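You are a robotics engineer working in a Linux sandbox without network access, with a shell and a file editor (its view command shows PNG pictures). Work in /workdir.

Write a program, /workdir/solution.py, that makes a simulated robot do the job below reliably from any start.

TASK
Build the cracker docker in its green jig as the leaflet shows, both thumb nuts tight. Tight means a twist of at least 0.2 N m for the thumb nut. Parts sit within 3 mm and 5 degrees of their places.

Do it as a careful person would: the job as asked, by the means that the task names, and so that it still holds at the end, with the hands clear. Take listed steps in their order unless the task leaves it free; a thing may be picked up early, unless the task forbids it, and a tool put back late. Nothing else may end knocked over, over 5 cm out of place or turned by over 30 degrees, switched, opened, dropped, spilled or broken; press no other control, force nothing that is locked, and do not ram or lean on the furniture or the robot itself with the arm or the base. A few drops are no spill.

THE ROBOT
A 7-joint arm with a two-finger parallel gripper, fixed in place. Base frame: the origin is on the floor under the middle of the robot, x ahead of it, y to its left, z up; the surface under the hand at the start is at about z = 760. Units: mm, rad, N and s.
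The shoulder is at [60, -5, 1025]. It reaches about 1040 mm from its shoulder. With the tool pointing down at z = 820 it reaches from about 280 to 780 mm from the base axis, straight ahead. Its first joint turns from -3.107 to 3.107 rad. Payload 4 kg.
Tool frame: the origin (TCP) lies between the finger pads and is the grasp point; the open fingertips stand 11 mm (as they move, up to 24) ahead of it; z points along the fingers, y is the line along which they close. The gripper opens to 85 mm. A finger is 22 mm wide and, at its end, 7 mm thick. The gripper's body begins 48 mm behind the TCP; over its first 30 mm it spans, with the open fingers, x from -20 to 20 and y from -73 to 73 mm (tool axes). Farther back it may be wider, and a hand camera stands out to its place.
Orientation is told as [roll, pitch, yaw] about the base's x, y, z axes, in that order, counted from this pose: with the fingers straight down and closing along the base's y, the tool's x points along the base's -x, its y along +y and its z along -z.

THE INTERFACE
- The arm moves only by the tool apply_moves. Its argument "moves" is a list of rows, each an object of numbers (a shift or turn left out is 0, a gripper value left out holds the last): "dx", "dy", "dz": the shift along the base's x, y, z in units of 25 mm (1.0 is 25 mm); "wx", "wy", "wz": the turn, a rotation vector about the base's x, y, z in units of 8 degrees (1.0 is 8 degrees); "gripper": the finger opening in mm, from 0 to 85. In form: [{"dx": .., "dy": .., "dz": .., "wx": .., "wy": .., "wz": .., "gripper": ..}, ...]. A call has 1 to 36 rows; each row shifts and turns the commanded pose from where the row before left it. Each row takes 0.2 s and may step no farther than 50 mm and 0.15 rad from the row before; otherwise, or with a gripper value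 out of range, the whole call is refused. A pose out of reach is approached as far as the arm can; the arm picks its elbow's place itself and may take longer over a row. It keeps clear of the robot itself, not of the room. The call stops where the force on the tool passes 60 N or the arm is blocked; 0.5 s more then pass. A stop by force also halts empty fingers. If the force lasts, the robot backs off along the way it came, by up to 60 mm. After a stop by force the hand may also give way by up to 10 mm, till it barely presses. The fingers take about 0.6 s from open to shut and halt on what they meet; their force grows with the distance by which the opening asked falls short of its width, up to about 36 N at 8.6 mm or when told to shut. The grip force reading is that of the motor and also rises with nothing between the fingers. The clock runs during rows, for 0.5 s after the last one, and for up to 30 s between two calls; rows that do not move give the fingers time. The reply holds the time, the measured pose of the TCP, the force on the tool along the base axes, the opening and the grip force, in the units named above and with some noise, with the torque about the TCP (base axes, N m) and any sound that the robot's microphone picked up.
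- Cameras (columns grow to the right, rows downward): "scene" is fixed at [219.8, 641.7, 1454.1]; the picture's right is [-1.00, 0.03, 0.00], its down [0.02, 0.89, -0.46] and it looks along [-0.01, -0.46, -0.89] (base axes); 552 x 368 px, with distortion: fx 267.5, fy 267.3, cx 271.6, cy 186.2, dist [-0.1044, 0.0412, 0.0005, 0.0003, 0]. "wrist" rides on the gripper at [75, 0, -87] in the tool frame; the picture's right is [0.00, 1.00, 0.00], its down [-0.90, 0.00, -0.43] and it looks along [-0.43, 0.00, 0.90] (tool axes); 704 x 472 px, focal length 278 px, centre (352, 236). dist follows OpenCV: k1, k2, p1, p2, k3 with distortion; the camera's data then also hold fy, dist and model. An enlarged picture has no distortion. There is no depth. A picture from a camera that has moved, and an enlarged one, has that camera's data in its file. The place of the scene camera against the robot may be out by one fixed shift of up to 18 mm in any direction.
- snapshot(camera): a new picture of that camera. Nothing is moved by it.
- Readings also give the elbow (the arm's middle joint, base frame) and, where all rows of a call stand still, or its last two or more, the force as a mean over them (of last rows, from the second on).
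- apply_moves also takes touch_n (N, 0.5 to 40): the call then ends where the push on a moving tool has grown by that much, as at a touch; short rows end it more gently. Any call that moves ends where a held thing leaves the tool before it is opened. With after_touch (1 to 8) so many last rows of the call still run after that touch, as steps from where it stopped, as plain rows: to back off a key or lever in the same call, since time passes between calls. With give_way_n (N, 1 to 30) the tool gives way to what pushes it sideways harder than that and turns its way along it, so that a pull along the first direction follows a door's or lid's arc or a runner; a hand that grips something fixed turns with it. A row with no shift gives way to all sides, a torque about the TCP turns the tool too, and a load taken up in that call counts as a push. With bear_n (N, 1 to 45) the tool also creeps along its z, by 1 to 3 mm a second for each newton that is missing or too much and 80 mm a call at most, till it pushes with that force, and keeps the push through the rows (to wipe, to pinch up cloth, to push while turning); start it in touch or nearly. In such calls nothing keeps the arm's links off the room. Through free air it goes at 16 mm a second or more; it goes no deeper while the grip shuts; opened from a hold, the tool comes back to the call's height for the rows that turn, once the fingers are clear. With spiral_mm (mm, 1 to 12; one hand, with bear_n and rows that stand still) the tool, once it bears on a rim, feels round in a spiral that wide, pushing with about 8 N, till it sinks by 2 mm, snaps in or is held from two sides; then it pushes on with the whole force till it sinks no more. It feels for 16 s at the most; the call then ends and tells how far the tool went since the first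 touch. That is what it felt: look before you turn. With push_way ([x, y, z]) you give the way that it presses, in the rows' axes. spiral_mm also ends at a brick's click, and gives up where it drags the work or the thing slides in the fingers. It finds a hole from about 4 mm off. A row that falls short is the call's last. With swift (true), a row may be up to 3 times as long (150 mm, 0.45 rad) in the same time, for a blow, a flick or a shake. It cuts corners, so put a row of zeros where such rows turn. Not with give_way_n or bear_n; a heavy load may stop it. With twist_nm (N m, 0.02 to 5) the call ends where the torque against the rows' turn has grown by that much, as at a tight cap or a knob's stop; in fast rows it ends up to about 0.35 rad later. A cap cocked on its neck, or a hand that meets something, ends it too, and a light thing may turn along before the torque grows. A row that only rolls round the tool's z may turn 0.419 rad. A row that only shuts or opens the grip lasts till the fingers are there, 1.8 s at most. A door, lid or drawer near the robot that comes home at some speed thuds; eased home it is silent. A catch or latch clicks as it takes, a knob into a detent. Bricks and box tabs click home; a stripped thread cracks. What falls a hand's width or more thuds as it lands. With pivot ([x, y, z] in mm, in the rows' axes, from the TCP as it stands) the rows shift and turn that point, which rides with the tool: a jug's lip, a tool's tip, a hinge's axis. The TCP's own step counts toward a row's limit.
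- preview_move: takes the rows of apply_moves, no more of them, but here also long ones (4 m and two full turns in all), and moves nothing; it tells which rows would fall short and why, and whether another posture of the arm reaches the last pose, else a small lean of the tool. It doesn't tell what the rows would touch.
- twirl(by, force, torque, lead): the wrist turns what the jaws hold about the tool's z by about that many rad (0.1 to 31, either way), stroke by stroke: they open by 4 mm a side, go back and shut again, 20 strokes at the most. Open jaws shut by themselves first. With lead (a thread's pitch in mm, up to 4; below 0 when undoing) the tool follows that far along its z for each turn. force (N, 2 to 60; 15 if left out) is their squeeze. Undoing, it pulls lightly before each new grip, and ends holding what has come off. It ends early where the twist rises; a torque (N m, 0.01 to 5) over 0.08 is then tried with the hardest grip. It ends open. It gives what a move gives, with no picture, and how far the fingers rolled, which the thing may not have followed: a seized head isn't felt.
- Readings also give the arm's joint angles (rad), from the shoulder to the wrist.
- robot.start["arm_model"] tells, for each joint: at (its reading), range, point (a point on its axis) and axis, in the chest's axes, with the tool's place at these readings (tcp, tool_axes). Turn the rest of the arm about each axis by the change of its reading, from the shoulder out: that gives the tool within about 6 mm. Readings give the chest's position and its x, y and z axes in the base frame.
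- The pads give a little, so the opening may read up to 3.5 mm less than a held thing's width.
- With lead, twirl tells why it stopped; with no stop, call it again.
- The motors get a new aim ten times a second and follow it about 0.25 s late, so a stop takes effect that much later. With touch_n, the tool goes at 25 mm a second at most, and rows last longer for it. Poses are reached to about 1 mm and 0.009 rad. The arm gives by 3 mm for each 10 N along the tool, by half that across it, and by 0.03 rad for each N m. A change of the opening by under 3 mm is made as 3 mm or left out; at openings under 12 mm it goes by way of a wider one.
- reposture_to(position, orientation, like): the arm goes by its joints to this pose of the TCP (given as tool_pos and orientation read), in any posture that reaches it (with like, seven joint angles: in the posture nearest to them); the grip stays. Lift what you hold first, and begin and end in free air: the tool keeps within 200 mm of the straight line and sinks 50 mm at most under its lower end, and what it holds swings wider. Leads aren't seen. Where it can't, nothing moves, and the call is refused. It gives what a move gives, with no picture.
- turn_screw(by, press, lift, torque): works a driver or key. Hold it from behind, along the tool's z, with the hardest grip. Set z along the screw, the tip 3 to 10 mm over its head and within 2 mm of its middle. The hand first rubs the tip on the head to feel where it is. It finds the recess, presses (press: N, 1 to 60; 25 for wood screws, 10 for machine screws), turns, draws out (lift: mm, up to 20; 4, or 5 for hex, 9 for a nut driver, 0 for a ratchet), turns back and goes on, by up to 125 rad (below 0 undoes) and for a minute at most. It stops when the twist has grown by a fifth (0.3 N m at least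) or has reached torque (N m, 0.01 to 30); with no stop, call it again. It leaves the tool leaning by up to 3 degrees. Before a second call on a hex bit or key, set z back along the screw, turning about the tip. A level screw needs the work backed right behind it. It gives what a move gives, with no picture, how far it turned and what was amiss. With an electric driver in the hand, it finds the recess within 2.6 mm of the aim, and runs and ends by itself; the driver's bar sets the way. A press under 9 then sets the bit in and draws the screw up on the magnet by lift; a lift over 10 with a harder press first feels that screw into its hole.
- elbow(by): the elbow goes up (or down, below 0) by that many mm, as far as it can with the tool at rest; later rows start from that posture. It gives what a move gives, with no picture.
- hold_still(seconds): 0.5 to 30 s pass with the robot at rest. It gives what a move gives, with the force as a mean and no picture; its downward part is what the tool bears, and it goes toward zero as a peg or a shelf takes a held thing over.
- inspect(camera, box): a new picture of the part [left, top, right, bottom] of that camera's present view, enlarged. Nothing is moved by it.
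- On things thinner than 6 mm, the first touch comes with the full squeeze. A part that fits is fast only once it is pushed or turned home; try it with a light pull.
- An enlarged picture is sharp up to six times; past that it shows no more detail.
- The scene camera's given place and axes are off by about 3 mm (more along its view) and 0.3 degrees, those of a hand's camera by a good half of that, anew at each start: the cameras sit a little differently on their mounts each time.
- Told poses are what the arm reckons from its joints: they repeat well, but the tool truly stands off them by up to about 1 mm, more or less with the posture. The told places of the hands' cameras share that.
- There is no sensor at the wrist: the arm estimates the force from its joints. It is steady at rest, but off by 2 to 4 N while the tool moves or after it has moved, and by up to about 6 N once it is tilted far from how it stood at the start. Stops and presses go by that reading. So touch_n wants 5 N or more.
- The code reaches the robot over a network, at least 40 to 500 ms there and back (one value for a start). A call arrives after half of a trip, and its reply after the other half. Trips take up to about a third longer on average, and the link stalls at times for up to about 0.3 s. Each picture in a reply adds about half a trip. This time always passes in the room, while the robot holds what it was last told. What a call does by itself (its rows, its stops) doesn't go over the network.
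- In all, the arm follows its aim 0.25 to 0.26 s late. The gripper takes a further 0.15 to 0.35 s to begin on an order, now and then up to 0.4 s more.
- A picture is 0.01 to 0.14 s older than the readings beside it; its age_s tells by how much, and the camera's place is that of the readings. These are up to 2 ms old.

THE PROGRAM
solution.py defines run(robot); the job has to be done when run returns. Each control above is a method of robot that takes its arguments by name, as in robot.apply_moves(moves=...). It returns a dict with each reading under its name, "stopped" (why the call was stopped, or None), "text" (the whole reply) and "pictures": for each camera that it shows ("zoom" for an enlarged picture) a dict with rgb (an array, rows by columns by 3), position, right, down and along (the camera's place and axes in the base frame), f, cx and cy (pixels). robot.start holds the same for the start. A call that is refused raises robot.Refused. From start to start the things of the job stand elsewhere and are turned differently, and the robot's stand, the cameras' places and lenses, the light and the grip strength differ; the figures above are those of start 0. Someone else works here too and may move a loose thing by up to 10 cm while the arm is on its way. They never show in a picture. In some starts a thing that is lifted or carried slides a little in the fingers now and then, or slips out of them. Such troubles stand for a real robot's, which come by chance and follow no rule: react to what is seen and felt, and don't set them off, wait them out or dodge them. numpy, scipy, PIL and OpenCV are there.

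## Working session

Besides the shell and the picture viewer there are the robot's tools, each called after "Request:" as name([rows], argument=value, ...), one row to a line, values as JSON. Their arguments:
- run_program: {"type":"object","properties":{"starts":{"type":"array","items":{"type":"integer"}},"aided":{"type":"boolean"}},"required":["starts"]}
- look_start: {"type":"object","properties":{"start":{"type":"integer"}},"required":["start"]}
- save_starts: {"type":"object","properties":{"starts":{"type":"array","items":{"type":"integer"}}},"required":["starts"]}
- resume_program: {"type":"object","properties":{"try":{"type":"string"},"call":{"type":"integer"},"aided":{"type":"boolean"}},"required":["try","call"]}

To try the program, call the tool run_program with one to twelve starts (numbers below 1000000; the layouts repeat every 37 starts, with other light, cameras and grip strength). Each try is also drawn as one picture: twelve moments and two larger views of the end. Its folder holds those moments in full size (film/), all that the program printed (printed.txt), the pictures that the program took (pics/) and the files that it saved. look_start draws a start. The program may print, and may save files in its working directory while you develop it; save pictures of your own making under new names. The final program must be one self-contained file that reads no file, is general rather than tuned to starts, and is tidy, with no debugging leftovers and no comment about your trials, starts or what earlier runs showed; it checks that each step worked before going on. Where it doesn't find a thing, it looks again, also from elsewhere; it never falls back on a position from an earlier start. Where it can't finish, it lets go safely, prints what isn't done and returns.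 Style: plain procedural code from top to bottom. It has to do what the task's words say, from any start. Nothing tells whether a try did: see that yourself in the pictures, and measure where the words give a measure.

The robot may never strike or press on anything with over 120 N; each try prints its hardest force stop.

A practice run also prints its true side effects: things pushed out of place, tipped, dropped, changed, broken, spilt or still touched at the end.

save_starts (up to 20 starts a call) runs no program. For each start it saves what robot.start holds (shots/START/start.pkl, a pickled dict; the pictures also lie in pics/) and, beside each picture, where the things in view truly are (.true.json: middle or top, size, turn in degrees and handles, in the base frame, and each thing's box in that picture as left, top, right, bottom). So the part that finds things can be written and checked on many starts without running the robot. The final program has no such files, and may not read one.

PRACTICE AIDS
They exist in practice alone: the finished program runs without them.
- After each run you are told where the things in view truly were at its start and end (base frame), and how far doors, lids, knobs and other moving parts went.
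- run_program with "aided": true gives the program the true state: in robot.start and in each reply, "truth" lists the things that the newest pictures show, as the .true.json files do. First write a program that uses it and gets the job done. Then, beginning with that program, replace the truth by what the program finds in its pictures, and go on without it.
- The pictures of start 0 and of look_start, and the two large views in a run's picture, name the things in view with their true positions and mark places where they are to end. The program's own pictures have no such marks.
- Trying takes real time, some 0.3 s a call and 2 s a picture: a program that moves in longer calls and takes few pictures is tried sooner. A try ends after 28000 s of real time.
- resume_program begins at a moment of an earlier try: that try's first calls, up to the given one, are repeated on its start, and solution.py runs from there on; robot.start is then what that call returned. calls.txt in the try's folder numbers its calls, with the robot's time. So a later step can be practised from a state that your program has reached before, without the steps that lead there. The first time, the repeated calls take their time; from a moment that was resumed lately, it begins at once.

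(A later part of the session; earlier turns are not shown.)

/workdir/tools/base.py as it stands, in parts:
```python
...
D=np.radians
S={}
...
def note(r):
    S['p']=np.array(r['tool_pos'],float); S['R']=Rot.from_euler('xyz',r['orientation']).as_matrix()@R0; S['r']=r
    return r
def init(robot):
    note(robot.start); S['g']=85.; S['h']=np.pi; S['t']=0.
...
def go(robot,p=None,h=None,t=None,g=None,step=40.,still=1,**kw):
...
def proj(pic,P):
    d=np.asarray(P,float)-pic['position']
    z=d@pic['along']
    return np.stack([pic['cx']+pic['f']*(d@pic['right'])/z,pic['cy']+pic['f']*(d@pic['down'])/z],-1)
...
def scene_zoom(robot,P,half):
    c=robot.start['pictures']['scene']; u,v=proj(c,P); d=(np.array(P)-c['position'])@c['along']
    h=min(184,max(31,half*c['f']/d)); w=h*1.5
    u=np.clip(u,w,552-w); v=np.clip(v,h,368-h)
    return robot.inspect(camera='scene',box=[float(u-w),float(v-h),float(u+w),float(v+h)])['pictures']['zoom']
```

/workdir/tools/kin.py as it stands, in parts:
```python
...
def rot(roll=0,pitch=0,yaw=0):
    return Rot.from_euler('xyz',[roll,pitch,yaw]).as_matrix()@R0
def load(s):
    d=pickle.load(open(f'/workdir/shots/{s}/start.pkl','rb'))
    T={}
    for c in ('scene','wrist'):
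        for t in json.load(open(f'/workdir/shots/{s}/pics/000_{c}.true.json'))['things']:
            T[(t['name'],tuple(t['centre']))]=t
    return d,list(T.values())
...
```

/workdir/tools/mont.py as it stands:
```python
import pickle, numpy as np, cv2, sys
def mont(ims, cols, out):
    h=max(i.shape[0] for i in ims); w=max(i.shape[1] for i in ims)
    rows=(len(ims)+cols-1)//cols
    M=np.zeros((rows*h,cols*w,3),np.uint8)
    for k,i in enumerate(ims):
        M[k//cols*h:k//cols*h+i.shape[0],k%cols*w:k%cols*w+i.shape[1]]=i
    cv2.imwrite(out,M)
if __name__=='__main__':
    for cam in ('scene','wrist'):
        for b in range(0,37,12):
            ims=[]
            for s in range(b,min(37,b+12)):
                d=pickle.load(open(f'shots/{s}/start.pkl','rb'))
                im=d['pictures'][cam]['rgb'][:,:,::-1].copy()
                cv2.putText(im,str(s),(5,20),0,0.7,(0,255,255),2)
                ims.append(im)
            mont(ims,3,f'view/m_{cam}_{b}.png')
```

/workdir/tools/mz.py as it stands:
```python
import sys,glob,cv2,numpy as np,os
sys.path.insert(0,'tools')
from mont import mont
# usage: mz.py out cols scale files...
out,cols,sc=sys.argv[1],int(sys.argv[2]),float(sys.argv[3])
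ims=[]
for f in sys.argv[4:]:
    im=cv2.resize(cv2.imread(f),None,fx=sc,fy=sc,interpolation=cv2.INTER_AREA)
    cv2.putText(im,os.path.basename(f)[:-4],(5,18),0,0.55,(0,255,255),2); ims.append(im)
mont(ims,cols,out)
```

View /workdir/view/a.png

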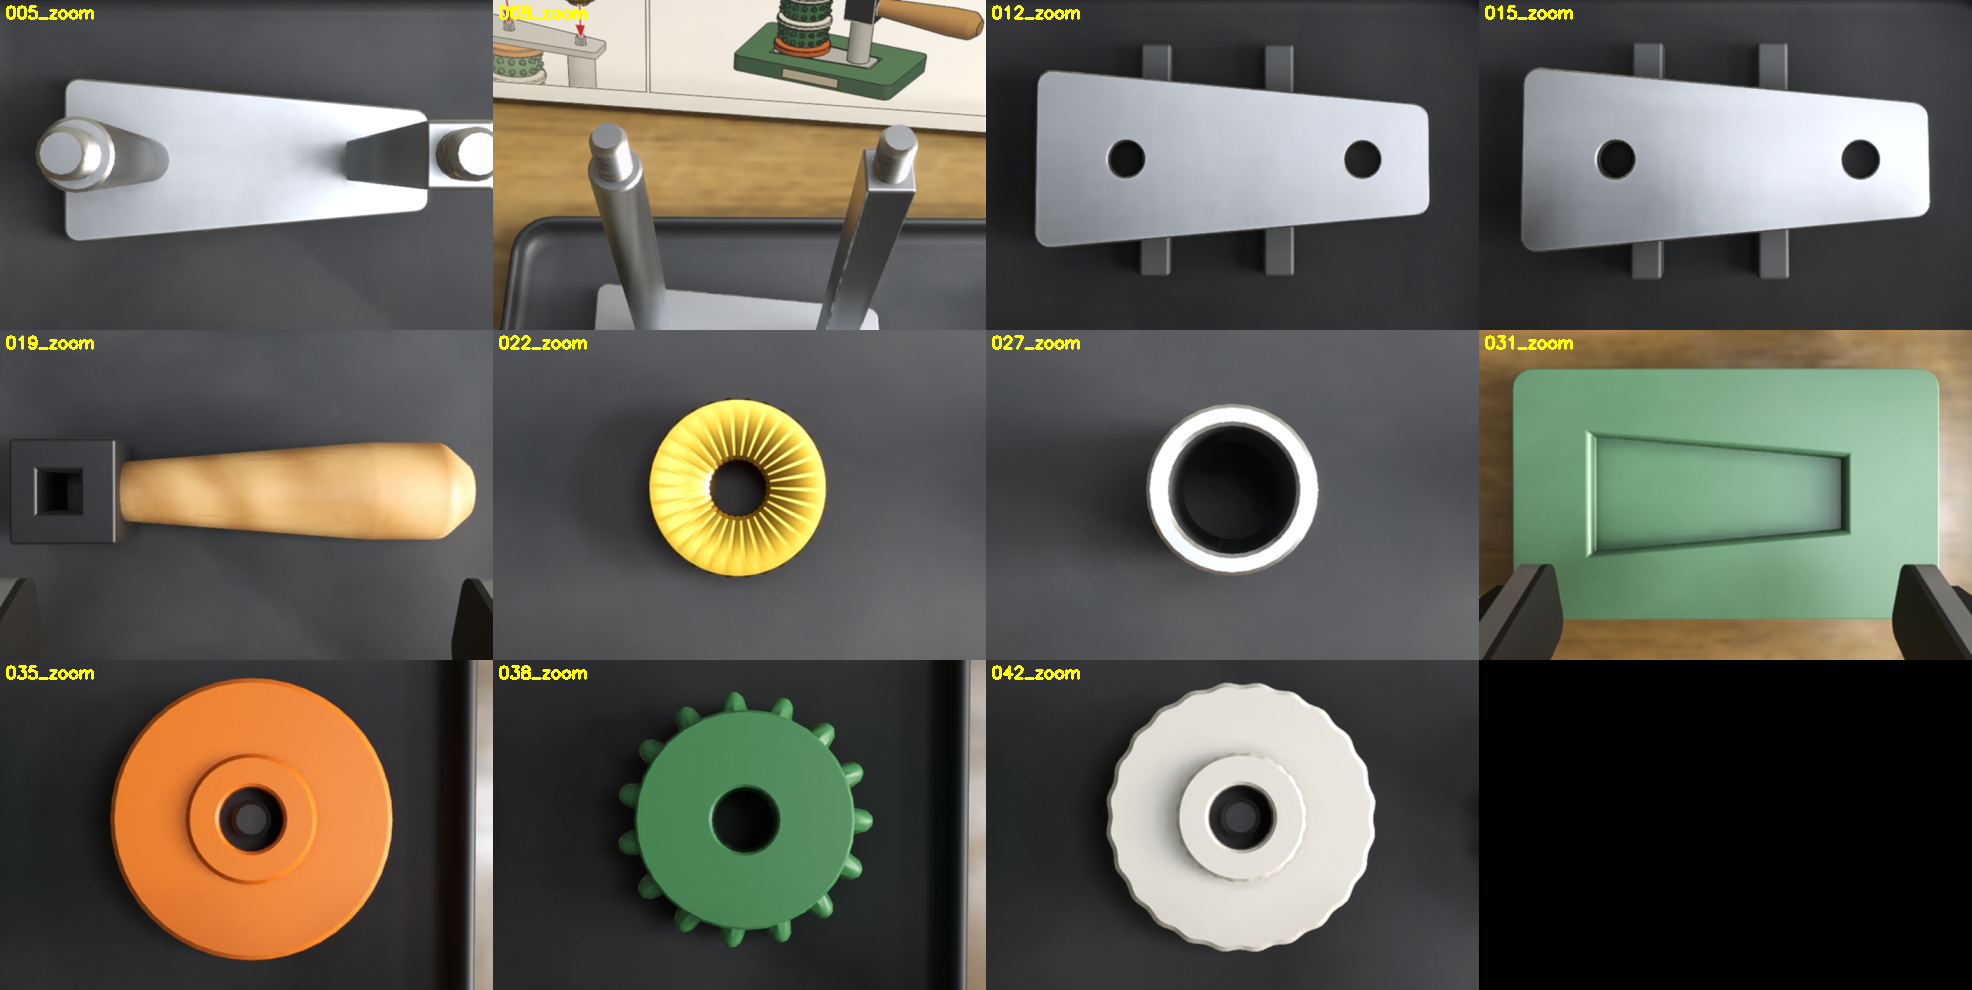

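```bash
cd /workdir; cat > tools/ortho.py <<'E'
import json,cv2,numpy as np,sys
sys.path.insert(0,'/workdir/tools')
from mont import mont
def loadpic(f):
    j=json.load(open(f[:-3]+'json')); j={k:(np.array(v,float) if isinstance(v,list) else v) for k,v in j.items()}
    j['rgb']=cv2.imread(f)[:,:,::-1].copy(); return j
def proj(pic,P):
    d=np.asarray(P,float)-pic['position']; z=d@pic['along']
    return np.stack([pic['cx']+pic['f']*(d@pic['right'])/z,pic['cy']+pic['f']*(d@pic['down'])/z],-1)
def back(pic,uv,z):
    uv=np.asarray(uv,float)
    d=pic['along']+((uv[...,:1]-pic['cx'])*pic['right']+(uv[...,1:]-pic['cy'])*pic['down'])/pic['f']
    return pic['position']+d*((z-pic['position'][2])/d[...,2:])
def ortho(pic,C,yaw,hw,hh,res,grid=0):
    a=np.arange(-hw,hw,1/res); b=np.arange(hh,-hh,-1/res); A,B=np.meshgrid(a,b)
    u=np.array([np.cos(yaw),np.sin(yaw),0]); v=np.array([-u[1],u[0],0])
    uv=proj(pic,np.array(C)+A[...,None]*u+B[...,None]*v).astype(np.float32)
    im=cv2.remap(pic['rgb'],uv[...,0]-.5,uv[...,1]-.5,cv2.INTER_LINEAR)[:,:,::-1].copy()
    if grid:
        o=im.copy()
        for x in range(-int(hw//grid)*grid,int(hw)+1,grid):
            X=int((x+hw)*res); cv2.line(o,(X,0),(X,im.shape[0]),(0,0,255) if x%(2*grid)==0 else (255,128,0),1)
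            if x%(2*grid)==0: cv2.putText(im,str(x),(X+2,im.shape[0]-4),0,.4,(0,255,255),1);cv2.putText(o,str(x),(X+2,im.shape[0]-4),0,.4,(0,255,255),1)
        for y in range(-int(hh//grid)*grid,int(hh)+1,grid):
            Y=int((hh-y)*res); cv2.line(o,(0,Y),(im.shape[1],Y),(0,0,255) if y%(2*grid)==0 else (255,128,0),1)
        im=cv2.addWeighted(im,.65,o,.35,0)
    return im
def edges(pic,C,d,r0,r1,thr=6):
    s=np.arange(r0,r1,.02); P=np.array(C)+s[:,None]*np.array(d)
    uv=proj(pic,P).astype(np.float32)-.5
    g=cv2.remap(pic['rgb'].astype(np.float32),uv[None,:,0],uv[None,:,1],cv2.INTER_CUBIC)[0]
    from scipy.ndimage import gaussian_filter1d as gf
    from scipy.signal import find_peaks
    gr=gf(g,5,axis=0,order=1)*50; m=np.linalg.norm(gr,axis=1)/1.7
    k,_=find_peaks(m,height=thr*5,prominence=thr*3)
    return ' '.join('%.2f(%+d)'%(s[i],m[i]*np.sign(gr[i].sum())) for i in k)
E
cat > /tmp/m.py <<'E'
import sys; sys.path.insert(0,'/workdir/tools')
from ortho import *
d='runs/008_start0/pics/%03d_zoom.png'; y=np.radians(-45); u=np.array([1,-1,0])/2**.5; v=np.array([1,1,0])/2**.5
for n,C,L in [(35,[334,517,783],32),(38,[260,444,784],32),(42,[202,502,783],32),(27,[560,129,814],15),(22,[613,76,779],15),(15,[766,156,779],55),(19,[682,120,794],75),(31,[467,382,780],90),(5,[653,269,770],55)]:
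    p=loadpic(d%n); print(n,p['position'],p['f']); print('  u',edges(p,C,u,-L,L)); print('  v',edges(p,C,v,-L,L))
p=loadpic(d%15)
for a in (-45,-27,0,33,45): print('plate',a,edges(p,np.array([766,156,779])+a*u,v,-30,30))
p=loadpic(d%31)
for a in (-45,0,45): print('jig',a,edges(p,np.array([467,382,780])+a*u,v,-30,30,4))
p=loadpic(d%19)
for a in (-52,): print('handle',a,edges(p,np.array([682,120,794])+a*u,v,-30,30,4))
for a in (-30,-20,-10,0,10,20,30,40,50,55,60,64): print('handle',a,edges(p,np.array([682,120,779])+a*u,v,-30,30,12))
ims=[ortho(loadpic(d%31),[467,382,780],y,70,35,7,5),ortho(loadpic(d%15),[766,156,779],y,70,35,7,5),ortho(loadpic(d%5),[653,269,770],y,70,35,7,5),ortho(loadpic(d%5),[653,269,915],y,42,21,11.6,5)]
mont(ims,2,'view/a.png')
E
python3 /tmp/m.py; head -20 runs/008_start0/printed.txt | cut -c1-150
```

```text
35 [333.8 515.7 941.5] 1167.0
  u -26.60(+174) -25.74(+262) -11.96(-139) -11.12(+253) -6.26(+178) -5.52(-355) -3.04(+42) -2.12(+124) 3.68(-100) 4.64(-76) 7.12(+170) 7.78(+264) 12.64(+71) 13.56(-87) 27.24(+129) 28.16(-456)
  v -27.10(+253) -26.24(+76) -12.46(-111) -11.66(+127) -6.72(-120) -6.02(-290) -2.60(+123) 3.02(-119) 3.96(+33) 6.50(+313) 7.22(+73) 12.12(-193) 12.92(+162) 26.68(-114) 27.54(-223) 31.10(-233)
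38 [260.9 444.1 940.2] 1158.7
  u -19.78(+94) -19.28(+199) -5.42(+180) -4.82(-355) -4.28(-51) 7.02(+31) 7.80(+79) 8.32(+215) 22.18(+135) 22.66(-109) 23.42(+44) 26.10(-388)
  v -23.88(+175) -20.74(-78) -20.26(+83) -6.42(-59) -5.76(-196) -5.10(-37) 5.86(+44) 6.48(+212) 7.08(+53) 21.02(-129) 21.40(+124) 24.82(-203) 31.08(-206)
42 [202.5 502.1 941.2] 1165.0
  u -23.84(+257) -23.00(+392) -10.60(-83) -9.96(+354) -5.06(+110) -4.26(-512) -1.90(+77) -0.94(+63) 4.74(-81) 5.70(-64) 7.80(+112) 8.26(+237) 8.92(+327) 13.82(+106) 14.42(-125) 26.74(+93) 27.62(-623)
  v -25.20(+506) -24.34(+47) -11.80(-195) -11.06(+213) -6.04(-47) -5.32(-447) -1.50(+69) 2.88(-52) 6.72(+462) 12.50(-220) 13.18(+133) 25.82(-63) 26.66(-437) 31.18(-201)
27 [560.5 128.6 961.2] 1661.9
  u -10.90(+225) -10.44(+567) -8.10(-472) -7.62(-116) -6.14(+31) 8.06(+250) 8.58(+559) 10.84(-542)
  v -10.60(+93) -10.14(+533) -8.38(-389) -7.82(-403) -5.90(+38) 6.34(+33) 8.42(+310) 8.94(+472) 10.68(-362) 11.14(-216)
22 [613.7  75.  949.8] 1661.9
  u -13.34(+567) -5.22(+153) -4.54(-584) 3.82(+113) 4.46(+394) 12.54(-476)
  v -12.80(+460) -8.62(-31) -4.70(-313) -4.08(-192) 4.36(+136) 4.90(+312) 5.28(-72) 9.02(+32) 13.06(-508)
15 [766.  157.2 962.2] 1074.4
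  u -48.98(+266) -31.56(+236) -31.02(-522) -30.08(-116) -22.80(-31) -21.70(+332) 28.44(-503) 37.66(+549) 49.62(-436)
  v -40.18(+191) -17.44(+389) 18.44(-360) 39.72(-220)
19 [682.8 119.7 960.4] 854.0
  u -68.74(+170) -66.04(-42) -65.62(+66) -59.04(+231) -58.46(-314) -49.96(+57) -46.08(-36) -45.58(+88) -37.14(+231) -36.62(-284) -35.30(+130) 57.32(+30) 63.76(-311) 68.44(-399)
  v -46.94(+283) -10.62(+149) 8.74(-34) 11.10(-145) 45.04(-303)
31 [466.9 380.7 970.9] 691.2
  u -83.92(+109) -55.32(+81) -54.50(+99) -53.16(-145) -51.66(+144) -51.10(-207) 45.50(-130) 46.06(+32) 47.20(+37) 49.14(+131) 83.62(+150) 84.08(-93)
  v -66.26(-37) -65.88(+442) -65.50(-43) -49.52(+56) -20.60(-66) -19.10(-43) -17.90(+80) 17.68(-69) 18.80(+52) 20.20(+45) 49.12(-77) 64.10(+32) 64.48(-340)
5 [ 651.8  268.  1071.6] 1579.2
  u -45.50(-155) -44.70(+144) -40.12(-193) -37.68(+200) -36.28(-363) -21.28(+142) 49.66(+258) 50.28(-50) 51.64(-202)
  v -46.20(+310) -17.58(+341) 17.90(-303) 43.94(-183)
plate -45 -21.44(+124) 22.46(-97) 23.00(-176)
plate -27 -19.82(+225) -4.84(+31) -4.38(-227) -3.92(-163) 4.62(+83) 5.30(+340) 20.84(-216) 21.30(-196)
plate 0 -17.44(+389) 18.44(-360)
plate 33 -14.52(+399) -4.44(-406) -3.64(+42) 5.26(+463) 15.42(-355)
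plate 45 -13.50(+374) 14.32(-403)
jig -45 -24.18(-39) -22.34(-46) -21.82(+52) 21.76(-54) 22.84(+56) 23.94(+33)
jig 0 -20.60(-66) -19.10(-43) -17.90(+80) 17.68(-69) 18.80(+52) 20.20(+45)
jig 45 -16.72(-98) -15.18(-67) -13.96(+78) 13.46(-83) 14.62(+94) 16.20(+63)
handle -52 -14.44(-45) -13.68(+27) -6.40(-42) -4.96(-43) 5.60(+66) 6.64(+40) 14.46(-47) 15.02(+53)
handle -30 -9.22(+148) 9.82(-140)
handle -20 -10.04(+136) 10.60(-140)
handle -10 -10.78(+199) 11.36(-110)
handle 0 -11.62(+142) 12.08(-134)
handle 10 -12.38(+160) 12.84(-105)
handle 20 -13.18(+193) 13.62(-91)
handle 30 -14.00(+155) 14.40(-106)
handle 40 -14.50(+135) 14.88(-111)
handle 50 -14.52(+148) 14.82(-76)
handle 55 -14.52(+164) 14.78(-61)
handle 60 -13.76(+241) 14.04(-179)
handle 64 -10.50(+217) 10.82(-216)
go [519. 157. 960.] 45 25 err [ 0.4 -0.3  0. ] [ 0.0037  0.0014 -0.0001] F [0.6, 1.9, 0.5] op 85.3 0.2 
go [630.9 246.9 960. ] 45 25 err [ 1.17  0.67 -0.8 ] [-0.0078  0.004   0.0009] F [2.0, 1.1, 0.3] op 85.3 0.0 
go [630.9 246.9 960. ] 45 25 err [-1.13 -0.63  0.7 ] [ 0.001   0.0015 -0.001 ] F [1.7, 2.5, -0.9] op 85.3 0.1 
go [609.3 225.3 960.7] 45 55 err [-0.23 -0.03  0.3 ] [ 0.0046 -0.0054 -0.0046] F [4.7, 0.2, -2.2] op 85.3 0.1 
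go [609.3 225.3 960. ] 45 55 err [-0.13  0.27 -0.2 ] [-0.0035  0.0035  0.0052] F [5.2, 2.5, -1.0] op 85.3 0.1 
go [750.8 140.8 959.8] 45 30 err [ 0.27 -0.93 -0.4 ] [ 0.005  -0.0026  0.0012] F [2.3, 2.6, -0.7] op 85.3 0.1 
go [750.8 140.8 960. ] 45 30 err [0.27 0.47 0.3 ] [-0.0054 -0.0032  0.0007] F [2.5, 1.7, -0.2] op 85.3 0.0 
go [750.8 140.8 960.3] 45 30 err [-0.63 -0.83  0.  ] [0.0051 0.0059 0.0007] F [2.1, 0.7, 0.2] op 85.3 0.1 
go [750.8 140.8 850. ] 45 30 err [ 0.37  1.17 -0.9 ] [-0.0054 -0.0032 -0.0003] F [1.9, 0.8, 0.3] op 85.3 0.1 
go [659.9  97.9 849.1] 45 25 err [-0.63 -0.93  0.5 ] [ 0.0031  0.0007 -0.0035] F [1.9, 0.8, -0.8] op 85.3 0.2 
go [659.9  97.9 850. ] 45 25 err [ 0.77  0.37 -0.6 ] [ 0.0017  0.0022 -0.0025] F [0.5, 0.0, 0.4] op 85.3 0.1 
go [590.9  53.9 849.4] 45 25 err [-0.53  0.57  1.3 ] [-0.0053 -0.0049  0.0018] F [2.6, 2.2, 0.1] op 85.3 0.0 
go [590.9  53.9 840. ] 45 25 err [ 0.47 -0.43 -1.1 ] [0.0023 0.0041 0.0023] F [1.2, 2.3, 0.6] op 85.3 0.1 
go [591.4  53.5 850. ] 45 25 err [-0.7 -0.1  0.1] [ 0.0027 -0.0053  0.0013] F [1.6, 1.7, -1.5] op 85.3 0.1 
go [537.9 106.9 850.1] 45 25 err [-0.13  0.07  0.4 ] [ 0.0003  0.0036 -0.0025] F [0.3, 2.1, -0.3] op 85.3 0.1 
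go [537.9 106.9 850. ] 45 25 err [-0.13 -0.23  0.3 ] [ 0.0003  0.0036 -0.0025] F [0.5, 1.9, -0.2] op 85.3 0.0 
go [537.8 106.7 860. ] 45 25 err [-0.1  0.3 -0.1] [ 0.     -0.0052 -0.0015] F [3.3, 1.4, 0.9] op 85.3 0.0 
go [444.9 359.9 859.9] 45 25 err [ 0.37 -0.23 -0.2 ] [-0.0092  0.0054  0.0039] F [2.9, -0.1, 1.8] op 85.3 0.1 
go [444.9 359.9 860. ] 45 25 err [ 0.07 -0.53 -0.3 ] [ 0.0059 -0.0021 -0.0045] F [3.1, 0.7, -0.1] op 85.3 0.1 
go [311.9 494.9 859.7] 45 25 err [ 0.27  0.57 -0.2 ] [-0.0047 -0.0043  0.0022] F [1.6, 2.0, -1.2] op 85.3 0.1 
```

View /workdir/view/a.png

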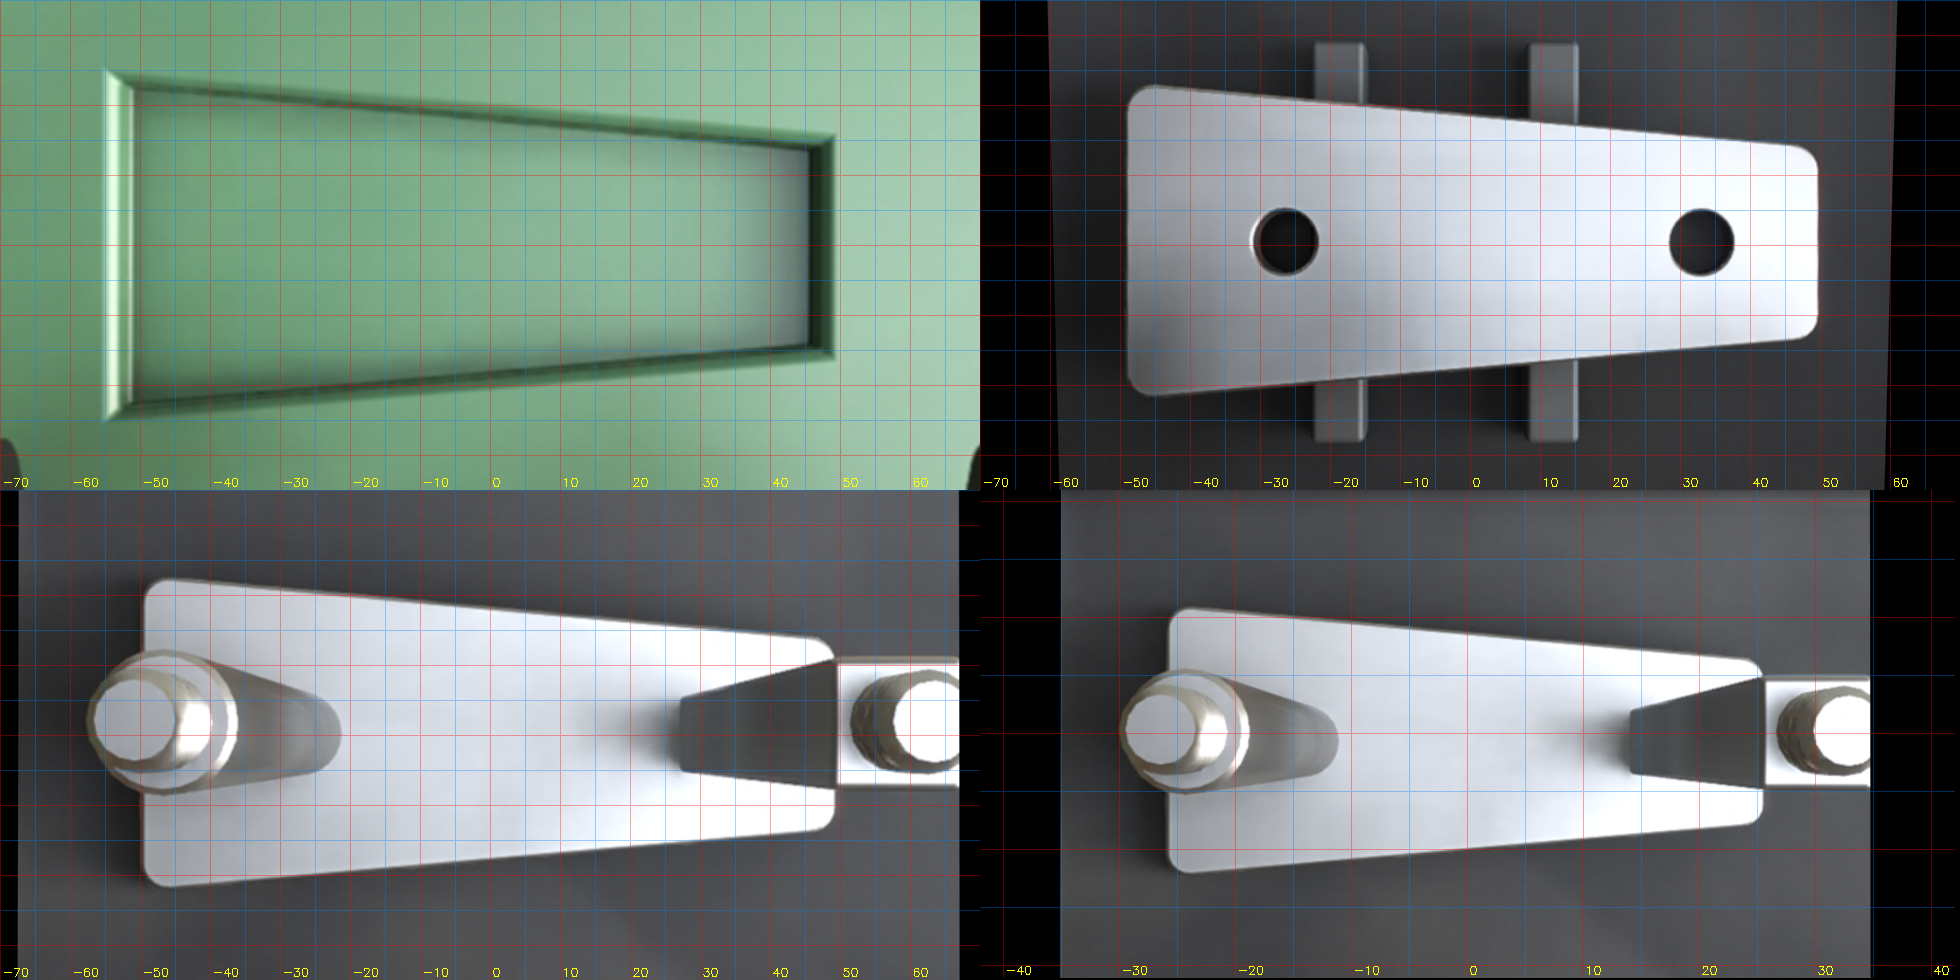

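```bash
cd /workdir; cat tools/base.py > solution.py; cat >> solution.py <<'E'
def run(robot):
    init(robot)
    H=D(45)
    go(robot,[480,330,960],H,D(35))
    p0=np.array([480,330,960.])
    def rep(tag,r):
        note(r); print(tag,r['t'],np.round(S['p']-p0,2),r['orientation'],r['contact_force'])
    rep('hold',robot.hold_still(seconds=1))
    rep('hold',robot.hold_still(seconds=1))
    rep('zero',robot.apply_moves(moves=[{'dx':0}]))
    rep('zero',robot.apply_moves(moves=[{'dx':0}]))
    for k in range(4): rep('x+.3',robot.apply_moves(moves=[{'dx':.3/25}]))
    for k in range(4): rep('x-.3',robot.apply_moves(moves=[{'dx':-.3/25}]))
    for k in range(3): rep('y+1',robot.apply_moves(moves=[{'dy':1/25}]))
    for k in range(3): rep('y-1',robot.apply_moves(moves=[{'dy':-1/25}]))
    for k in range(4): rep('z-5',robot.apply_moves(moves=[{'dz':-5/25}]))
    rep('hold',robot.hold_still(seconds=1))
    rep('z+20',robot.apply_moves(moves=[{'dz':20/25}]))
    rep('hold',robot.hold_still(seconds=1))
    for k in range(3): rep('wx .003',robot.apply_moves(moves=[{'wx':np.degrees(.003)/8}]))
    for k in range(3): rep('wx -.003',robot.apply_moves(moves=[{'wx':-np.degrees(.003)/8}]))
    for k in range(2):
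        rep('x+50',robot.apply_moves(moves=[{'dx':1}]*2)); rep('hold',robot.hold_still(seconds=1))
        rep('x-50',robot.apply_moves(moves=[{'dx':-1}]*2)); rep('hold',robot.hold_still(seconds=1))
    go(robot,[400,600,1150],D(60),D(60))
    go(robot,[400,680,1170],D(60),D(90),g=56)
    scene_zoom(robot,[370,620,1170],110)
    ax=np.array([np.cos(D(60)),np.sin(D(60))])*90/8/12
    rows=[{'wx':ax[0],'wy':ax[1]}]*12+[{'dx':0}]*3
    note(robot.apply_moves(moves=rows)); print(S['r']['text'])
    scene_zoom(robot,[370,620,1170],110)
E

```

```text
(no output)
```

Request:
run_program(starts=[0], aided=true)

```text
start 0: the program ran to its end; ended at 51 s after 45 calls; force stops 0; side effects: none; picture: runs/009_start0/film.png
truly, at the start (base frame, mm): docker jig middle [467.0, 382.0, 770.0], turned -45.0 degrees; docker frame middle [653.0, 269.0, 839.0], turned -45.0 degrees; guide wheel middle [87.0, 618.0, 778.0], turned -45.0 degrees; pin drum middle [144.0, 560.0, 774.0], turned -45.0 degrees; fluted wheel middle [202.0, 502.0, 778.0], turned -45.0 degrees; pin drum middle [260.0, 444.0, 774.0], turned -45.0 degrees; fluted wheel middle [218.0, 634.0, 778.0], turned -45.0 degrees; pin drum middle [160.0, 692.0, 774.0], turned -45.0 degrees; fluted wheel middle [578.0, 224.0, 778.0], turned -45.0 degrees; pin drum middle [276.0, 575.0, 774.0], turned -45.0 degrees; guide wheel middle [334.0, 517.0, 778.0], turned -45.0 degrees; spacer sleeve middle [514.0, 175.0, 789.0], turned -45.0 degrees; spacer sleeve middle [560.0, 129.0, 789.0], turned -45.0 degrees; docker handle middle [682.0, 120.0, 779.0], turned -45.0 degrees; cheek plate middle [766.0, 156.0, 776.0], turned -45.0 degrees; thumb nut middle [613.0, 76.0, 771.0], turned -45.0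 degrees
truly, at the end (base frame, mm): docker frame middle [653.0, 269.0, 839.0], turned -45.0 degrees; guide wheel middle [87.0, 618.0, 778.0], turned -45.0 degrees; pin drum middle [144.0, 560.0, 774.0], turned -45.0 degrees; fluted wheel middle [202.0, 502.0, 778.0], turned -45.0 degrees; pin drum middle [260.0, 444.0, 774.0], turned -45.0 degrees; fluted wheel middle [218.0, 634.0, 778.0], turned -45.0 degrees; pin drum middle [160.0, 692.0, 774.0], turned -45.0 degrees; fluted wheel middle [578.0, 224.0, 778.0], turned -45.0 degrees; pin drum middle [276.0, 575.0, 774.0], turned -45.0 degrees; guide wheel middle [334.0, 517.0, 778.0], turned -45.0 degrees; spacer sleeve middle [514.0, 175.0, 789.0], turned -45.0 degrees; spacer sleeve middle [560.0, 129.0, 789.0], turned -45.0 degrees; docker handle middle [682.0, 120.0, 779.0], turned -45.0 degrees; cheek plate middle [766.0, 156.0, 776.0], turned -45.0 degrees; thumb nut middle [613.0, 76.0, 771.0], turned -45.0 degrees; thumb nut middle [663.0, 26.0, 771.0], turned -45.0 degrees
0.2 -0.5 -0.8] [0.0, 0.611, -2.356] [3.3, 2.4, -0.1]
y+1 16.3 [-0.1  0.6 -0.8] [0.0, 0.611, -2.356] [1.9, 0.6, -0.5]
y+1 17.1 [ 0.   1.6 -0.7] [0.0, 0.611, -2.356] [2.0, 1.1, -0.1]
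y+1 17.9 [ 0.1  2.4 -0.7] [0.0, 0.611, -2.356] [1.7, 2.3, -0.2]
y-1 18.7 [-0.2  1.1  0. ] [0.0, 0.611, -2.356] [3.1, 4.0, 0.6]
y-1 19.4 [-0.1 -0.2  0. ] [0.0, 0.611, -2.356] [1.9, 2.7, -0.5]
y-1 20.2 [-0.2 -1.1  0. ] [0.0, 0.611, -2.356] [2.1, 2.0, -0.6]
z-5 21.0 [ 0.3 -0.6 -5.3] [0.0, 0.612, -2.356] [2.5, 2.0, 0.4]
z-5 21.8 [  0.1  -0.4 -10.8] [0.0, 0.611, -2.356] [1.7, 1.2, 0.9]
z-5 22.6 [  0.3  -0.5 -14.9] [0.0, 0.611, -2.356] [1.8, 1.6, 0.5]
z-5 23.4 [  0.2  -0.6 -21. ] [0.0, 0.611, -2.356] [0.7, 2.6, 0.1]
hold 25.0 [  0.1  -0.5 -20.8] [0.0, 0.611, -2.356] [0.8, 2.4, 0.4]
z+20 25.8 [-0.4 -1.1 -0.2] [0.0, 0.611, -2.354] [2.8, 0.6, 1.1]
hold 27.4 [-0.1 -1.1 -0.3] [0.0, 0.611, -2.356] [2.9, 0.5, 1.3]
wx .003 28.2 [-0.1 -1.1 -0.3] [0.0, 0.611, -2.356] [2.8, 0.7, 1.5]
wx .003 28.9 [-0.1 -1.1 -0.3] [0.0, 0.611, -2.356] [2.8, 0.7, 1.5]
wx .003 29.8 [-0.1 -1.2 -0.3] [-0.007, 0.618, -2.36] [1.5, -0.3, 0.3]
wx -.003 30.5 [-0.2 -1.2 -0.4] [-0.007, 0.618, -2.36] [1.5, -0.2, 0.3]
wx -.003 31.3 [ 0.  -1.4 -0.4] [0.0, 0.611, -2.356] [2.2, 1.8, -0.6]
wx -.003 32.1 [-0.1 -1.1 -0.2] [0.0, 0.611, -2.356] [2.2, 1.6, -1.1]
x+50 33.1 [49.9 -0.9  0.1] [0.0, 0.609, -2.354] [3.9, -0.3, -0.5]
hold 34.7 [49.5 -1.   0. ] [0.0, 0.611, -2.356] [3.5, 0.0, -0.5]
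x-50 35.7 [-0.3 -0.8 -0.7] [0.0, 0.613, -2.356] [2.5, 3.6, -0.7]
hold 37.3 [-0.2 -0.8 -0.6] [0.0, 0.611, -2.356] [2.8, 2.9, -0.7]
x+50 38.3 [49.9 -0.9 -0.5] [-0.002, 0.609, -2.356] [1.6, -0.1, -0.4]
hold 39.9 [49.6 -1.1 -0.4] [0.0, 0.611, -2.356] [1.2, -0.6, 0.4]
x-50 40.9 [ 0.1 -1.2 -0.6] [0.002, 0.613, -2.356] [2.3, 1.1, -1.3]
hold 42.5 [-0.4 -0.7 -0.9] [0.0, 0.611, -2.356] [3.2, 1.3, -1.4]
go [ 400.  600. 1150.] 60 60 err [0.7 0.3 0.4] [-0.0018  0.0033 -0.0021] F [3.0, 0.7, -2.7] op 85.3 0.1 
go [ 400.  680. 1170.] 60 90 err [-0.5 -0.4  0.2] [ 0.0025 -0.0063  0.0044] F [6.1, 2.7, -2.0] op 56.1 0.0 
t: 50.7
tool_pos: [399.6, 679.8, 1170.1]
orientation: [-1.574, 0.002, 2.613]
contact_force: [7.5, 2.3, -4.0]
mean force: [7.22, 2.32, -3.78]
moment: [0.36, -0.33, 0.93]
opening: 56.5
grasp_force: 0.0
joint angles: [0.827, 0.613, -0.487, 1.752, -0.257, -0.81, -1.112]
elbow: [226.9, 172.0, 1371.2]
joints allow a turn about the tool's z of: [4.538, -6.283]
chest position: [0.2, 0.0, 1024.7]
chest axes: [[1.0, 0.0, 0.0], [0.0, 1.0, 0.0], [0.0, 0.0, 1.0]]
```

```bash
cd /workdir; head -32 runs/009_start0/printed.txt;  F=($(ls runs/009_start0/pics/*zoom.png)); python3 tools/mz.py view/a.png 2 1.4 ${F[@]}
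```

```text
go [480. 330. 960.] 45 35 err [ 0.  -0.3 -0.5] [ 0.0008 -0.0008  0.0002] F [2.2, 1.9, 0.7] op 85.3 0.2 
hold 6.0 [ 0.1 -0.4 -0.7] [0.0, 0.611, -2.356] [2.2, 2.1, 0.7]
hold 7.6 [ 0.1 -0.4 -0.6] [0.0, 0.611, -2.356] [2.3, 2.1, 0.6]
zero 8.4 [ 0.1 -0.4 -0.6] [0.0, 0.611, -2.356] [2.3, 1.9, 0.7]
zero 9.2 [ 0.1 -0.4 -0.6] [0.0, 0.611, -2.356] [2.3, 2.0, 0.5]
x+.3 10.0 [ 0.1 -0.4 -0.6] [0.0, 0.611, -2.356] [2.3, 2.0, 0.7]
x+.3 10.8 [ 0.1 -0.4 -0.6] [0.0, 0.611, -2.356] [2.1, 1.9, 0.6]
x+.3 11.5 [ 1.  -0.5 -0.6] [0.0, 0.611, -2.356] [1.9, 2.8, 0.5]
x+.3 12.3 [ 0.9 -0.4 -0.6] [0.0, 0.611, -2.356] [1.8, 2.8, 0.6]
x-.3 13.1 [ 0.9 -0.4 -0.5] [0.0, 0.611, -2.356] [1.9, 2.9, 0.7]
x-.3 13.9 [ 0.9 -0.4 -0.6] [0.0, 0.611, -2.356] [1.8, 2.8, 0.7]
x-.3 14.7 [-0.3 -0.4 -0.8] [0.0, 0.611, -2.356] [3.4, 2.4, 0.0]
x-.3 15.5 [-0.2 -0.5 -0.8] [0.0, 0.611, -2.356] [3.3, 2.4, -0.1]
y+1 16.3 [-0.1  0.6 -0.8] [0.0, 0.611, -2.356] [1.9, 0.6, -0.5]
y+1 17.1 [ 0.   1.6 -0.7] [0.0, 0.611, -2.356] [2.0, 1.1, -0.1]
y+1 17.9 [ 0.1  2.4 -0.7] [0.0, 0.611, -2.356] [1.7, 2.3, -0.2]
y-1 18.7 [-0.2  1.1  0. ] [0.0, 0.611, -2.356] [3.1, 4.0, 0.6]
y-1 19.4 [-0.1 -0.2  0. ] [0.0, 0.611, -2.356] [1.9, 2.7, -0.5]
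y-1 20.2 [-0.2 -1.1  0. ] [0.0, 0.611, -2.356] [2.1, 2.0, -0.6]
z-5 21.0 [ 0.3 -0.6 -5.3] [0.0, 0.612, -2.356] [2.5, 2.0, 0.4]
z-5 21.8 [  0.1  -0.4 -10.8] [0.0, 0.611, -2.356] [1.7, 1.2, 0.9]
z-5 22.6 [  0.3  -0.5 -14.9] [0.0, 0.611, -2.356] [1.8, 1.6, 0.5]
z-5 23.4 [  0.2  -0.6 -21. ] [0.0, 0.611, -2.356] [0.7, 2.6, 0.1]
hold 25.0 [  0.1  -0.5 -20.8] [0.0, 0.611, -2.356] [0.8, 2.4, 0.4]
z+20 25.8 [-0.4 -1.1 -0.2] [0.0, 0.611, -2.354] [2.8, 0.6, 1.1]
hold 27.4 [-0.1 -1.1 -0.3] [0.0, 0.611, -2.356] [2.9, 0.5, 1.3]
wx .003 28.2 [-0.1 -1.1 -0.3] [0.0, 0.611, -2.356] [2.8, 0.7, 1.5]
wx .003 28.9 [-0.1 -1.1 -0.3] [0.0, 0.611, -2.356] [2.8, 0.7, 1.5]
wx .003 29.8 [-0.1 -1.2 -0.3] [-0.007, 0.618, -2.36] [1.5, -0.3, 0.3]
wx -.003 30.5 [-0.2 -1.2 -0.4] [-0.007, 0.618, -2.36] [1.5, -0.2, 0.3]
wx -.003 31.3 [ 0.  -1.4 -0.4] [0.0, 0.611, -2.356] [2.2, 1.8, -0.6]
wx -.003 32.1 [-0.1 -1.1 -0.2] [0.0, 0.611, -2.356] [2.2, 1.6, -1.1]
```

View /workdir/view/a.png

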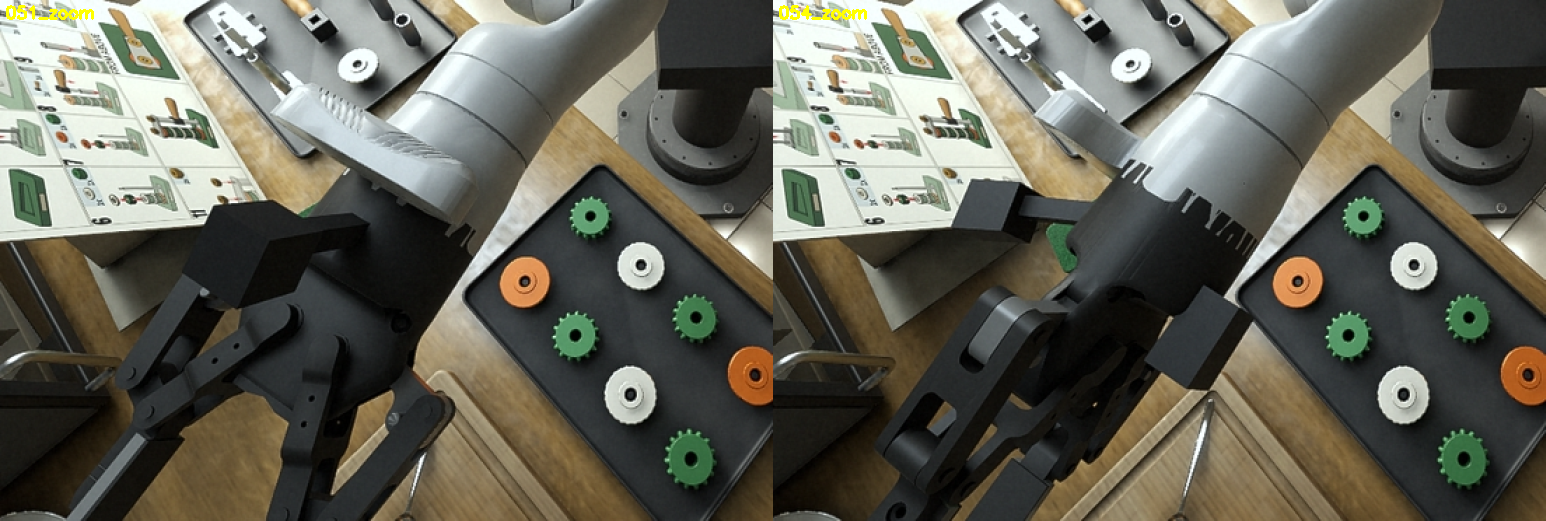

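```bash
cd /workdir; cat > /tmp/m.py <<'E'
import sys; sys.path.insert(0,'/workdir/tools')
from ortho import *
from kin import rot
p=loadpic('runs/009_start0/pics/054_zoom.png'); p['rgb']=(255*(p['rgb']/255.)**.6).astype(np.uint8)
R=rot(-1.574,0.002,2.613); print(R); C=np.array([399.6,679.8,1170.1])
print(R.T@(p['position']-C))
a=ortho(p,C-80*R[:,2],np.arctan2(R[1,2],R[0,2]),110,110,4,10)
p=loadpic('runs/009_start0/pics/051_zoom.png'); p['rgb']=(255*(p['rgb']/255.)**.6).astype(np.uint8)
b=ortho(p,C-80*R[:,2],np.arctan2(R[1,2],R[0,2]),110,110,4,10)
mont([a,b],2,'view/a.png')
E
python3 /tmp/m.py
```

```text
[[ 0.86351595  0.00334269  0.50431045]
 [-0.50431756  0.00175779  0.86351648]
 [ 0.002      -0.99999287  0.00320366]]
[-135.47766888 -284.66596294 -122.66515714]
```

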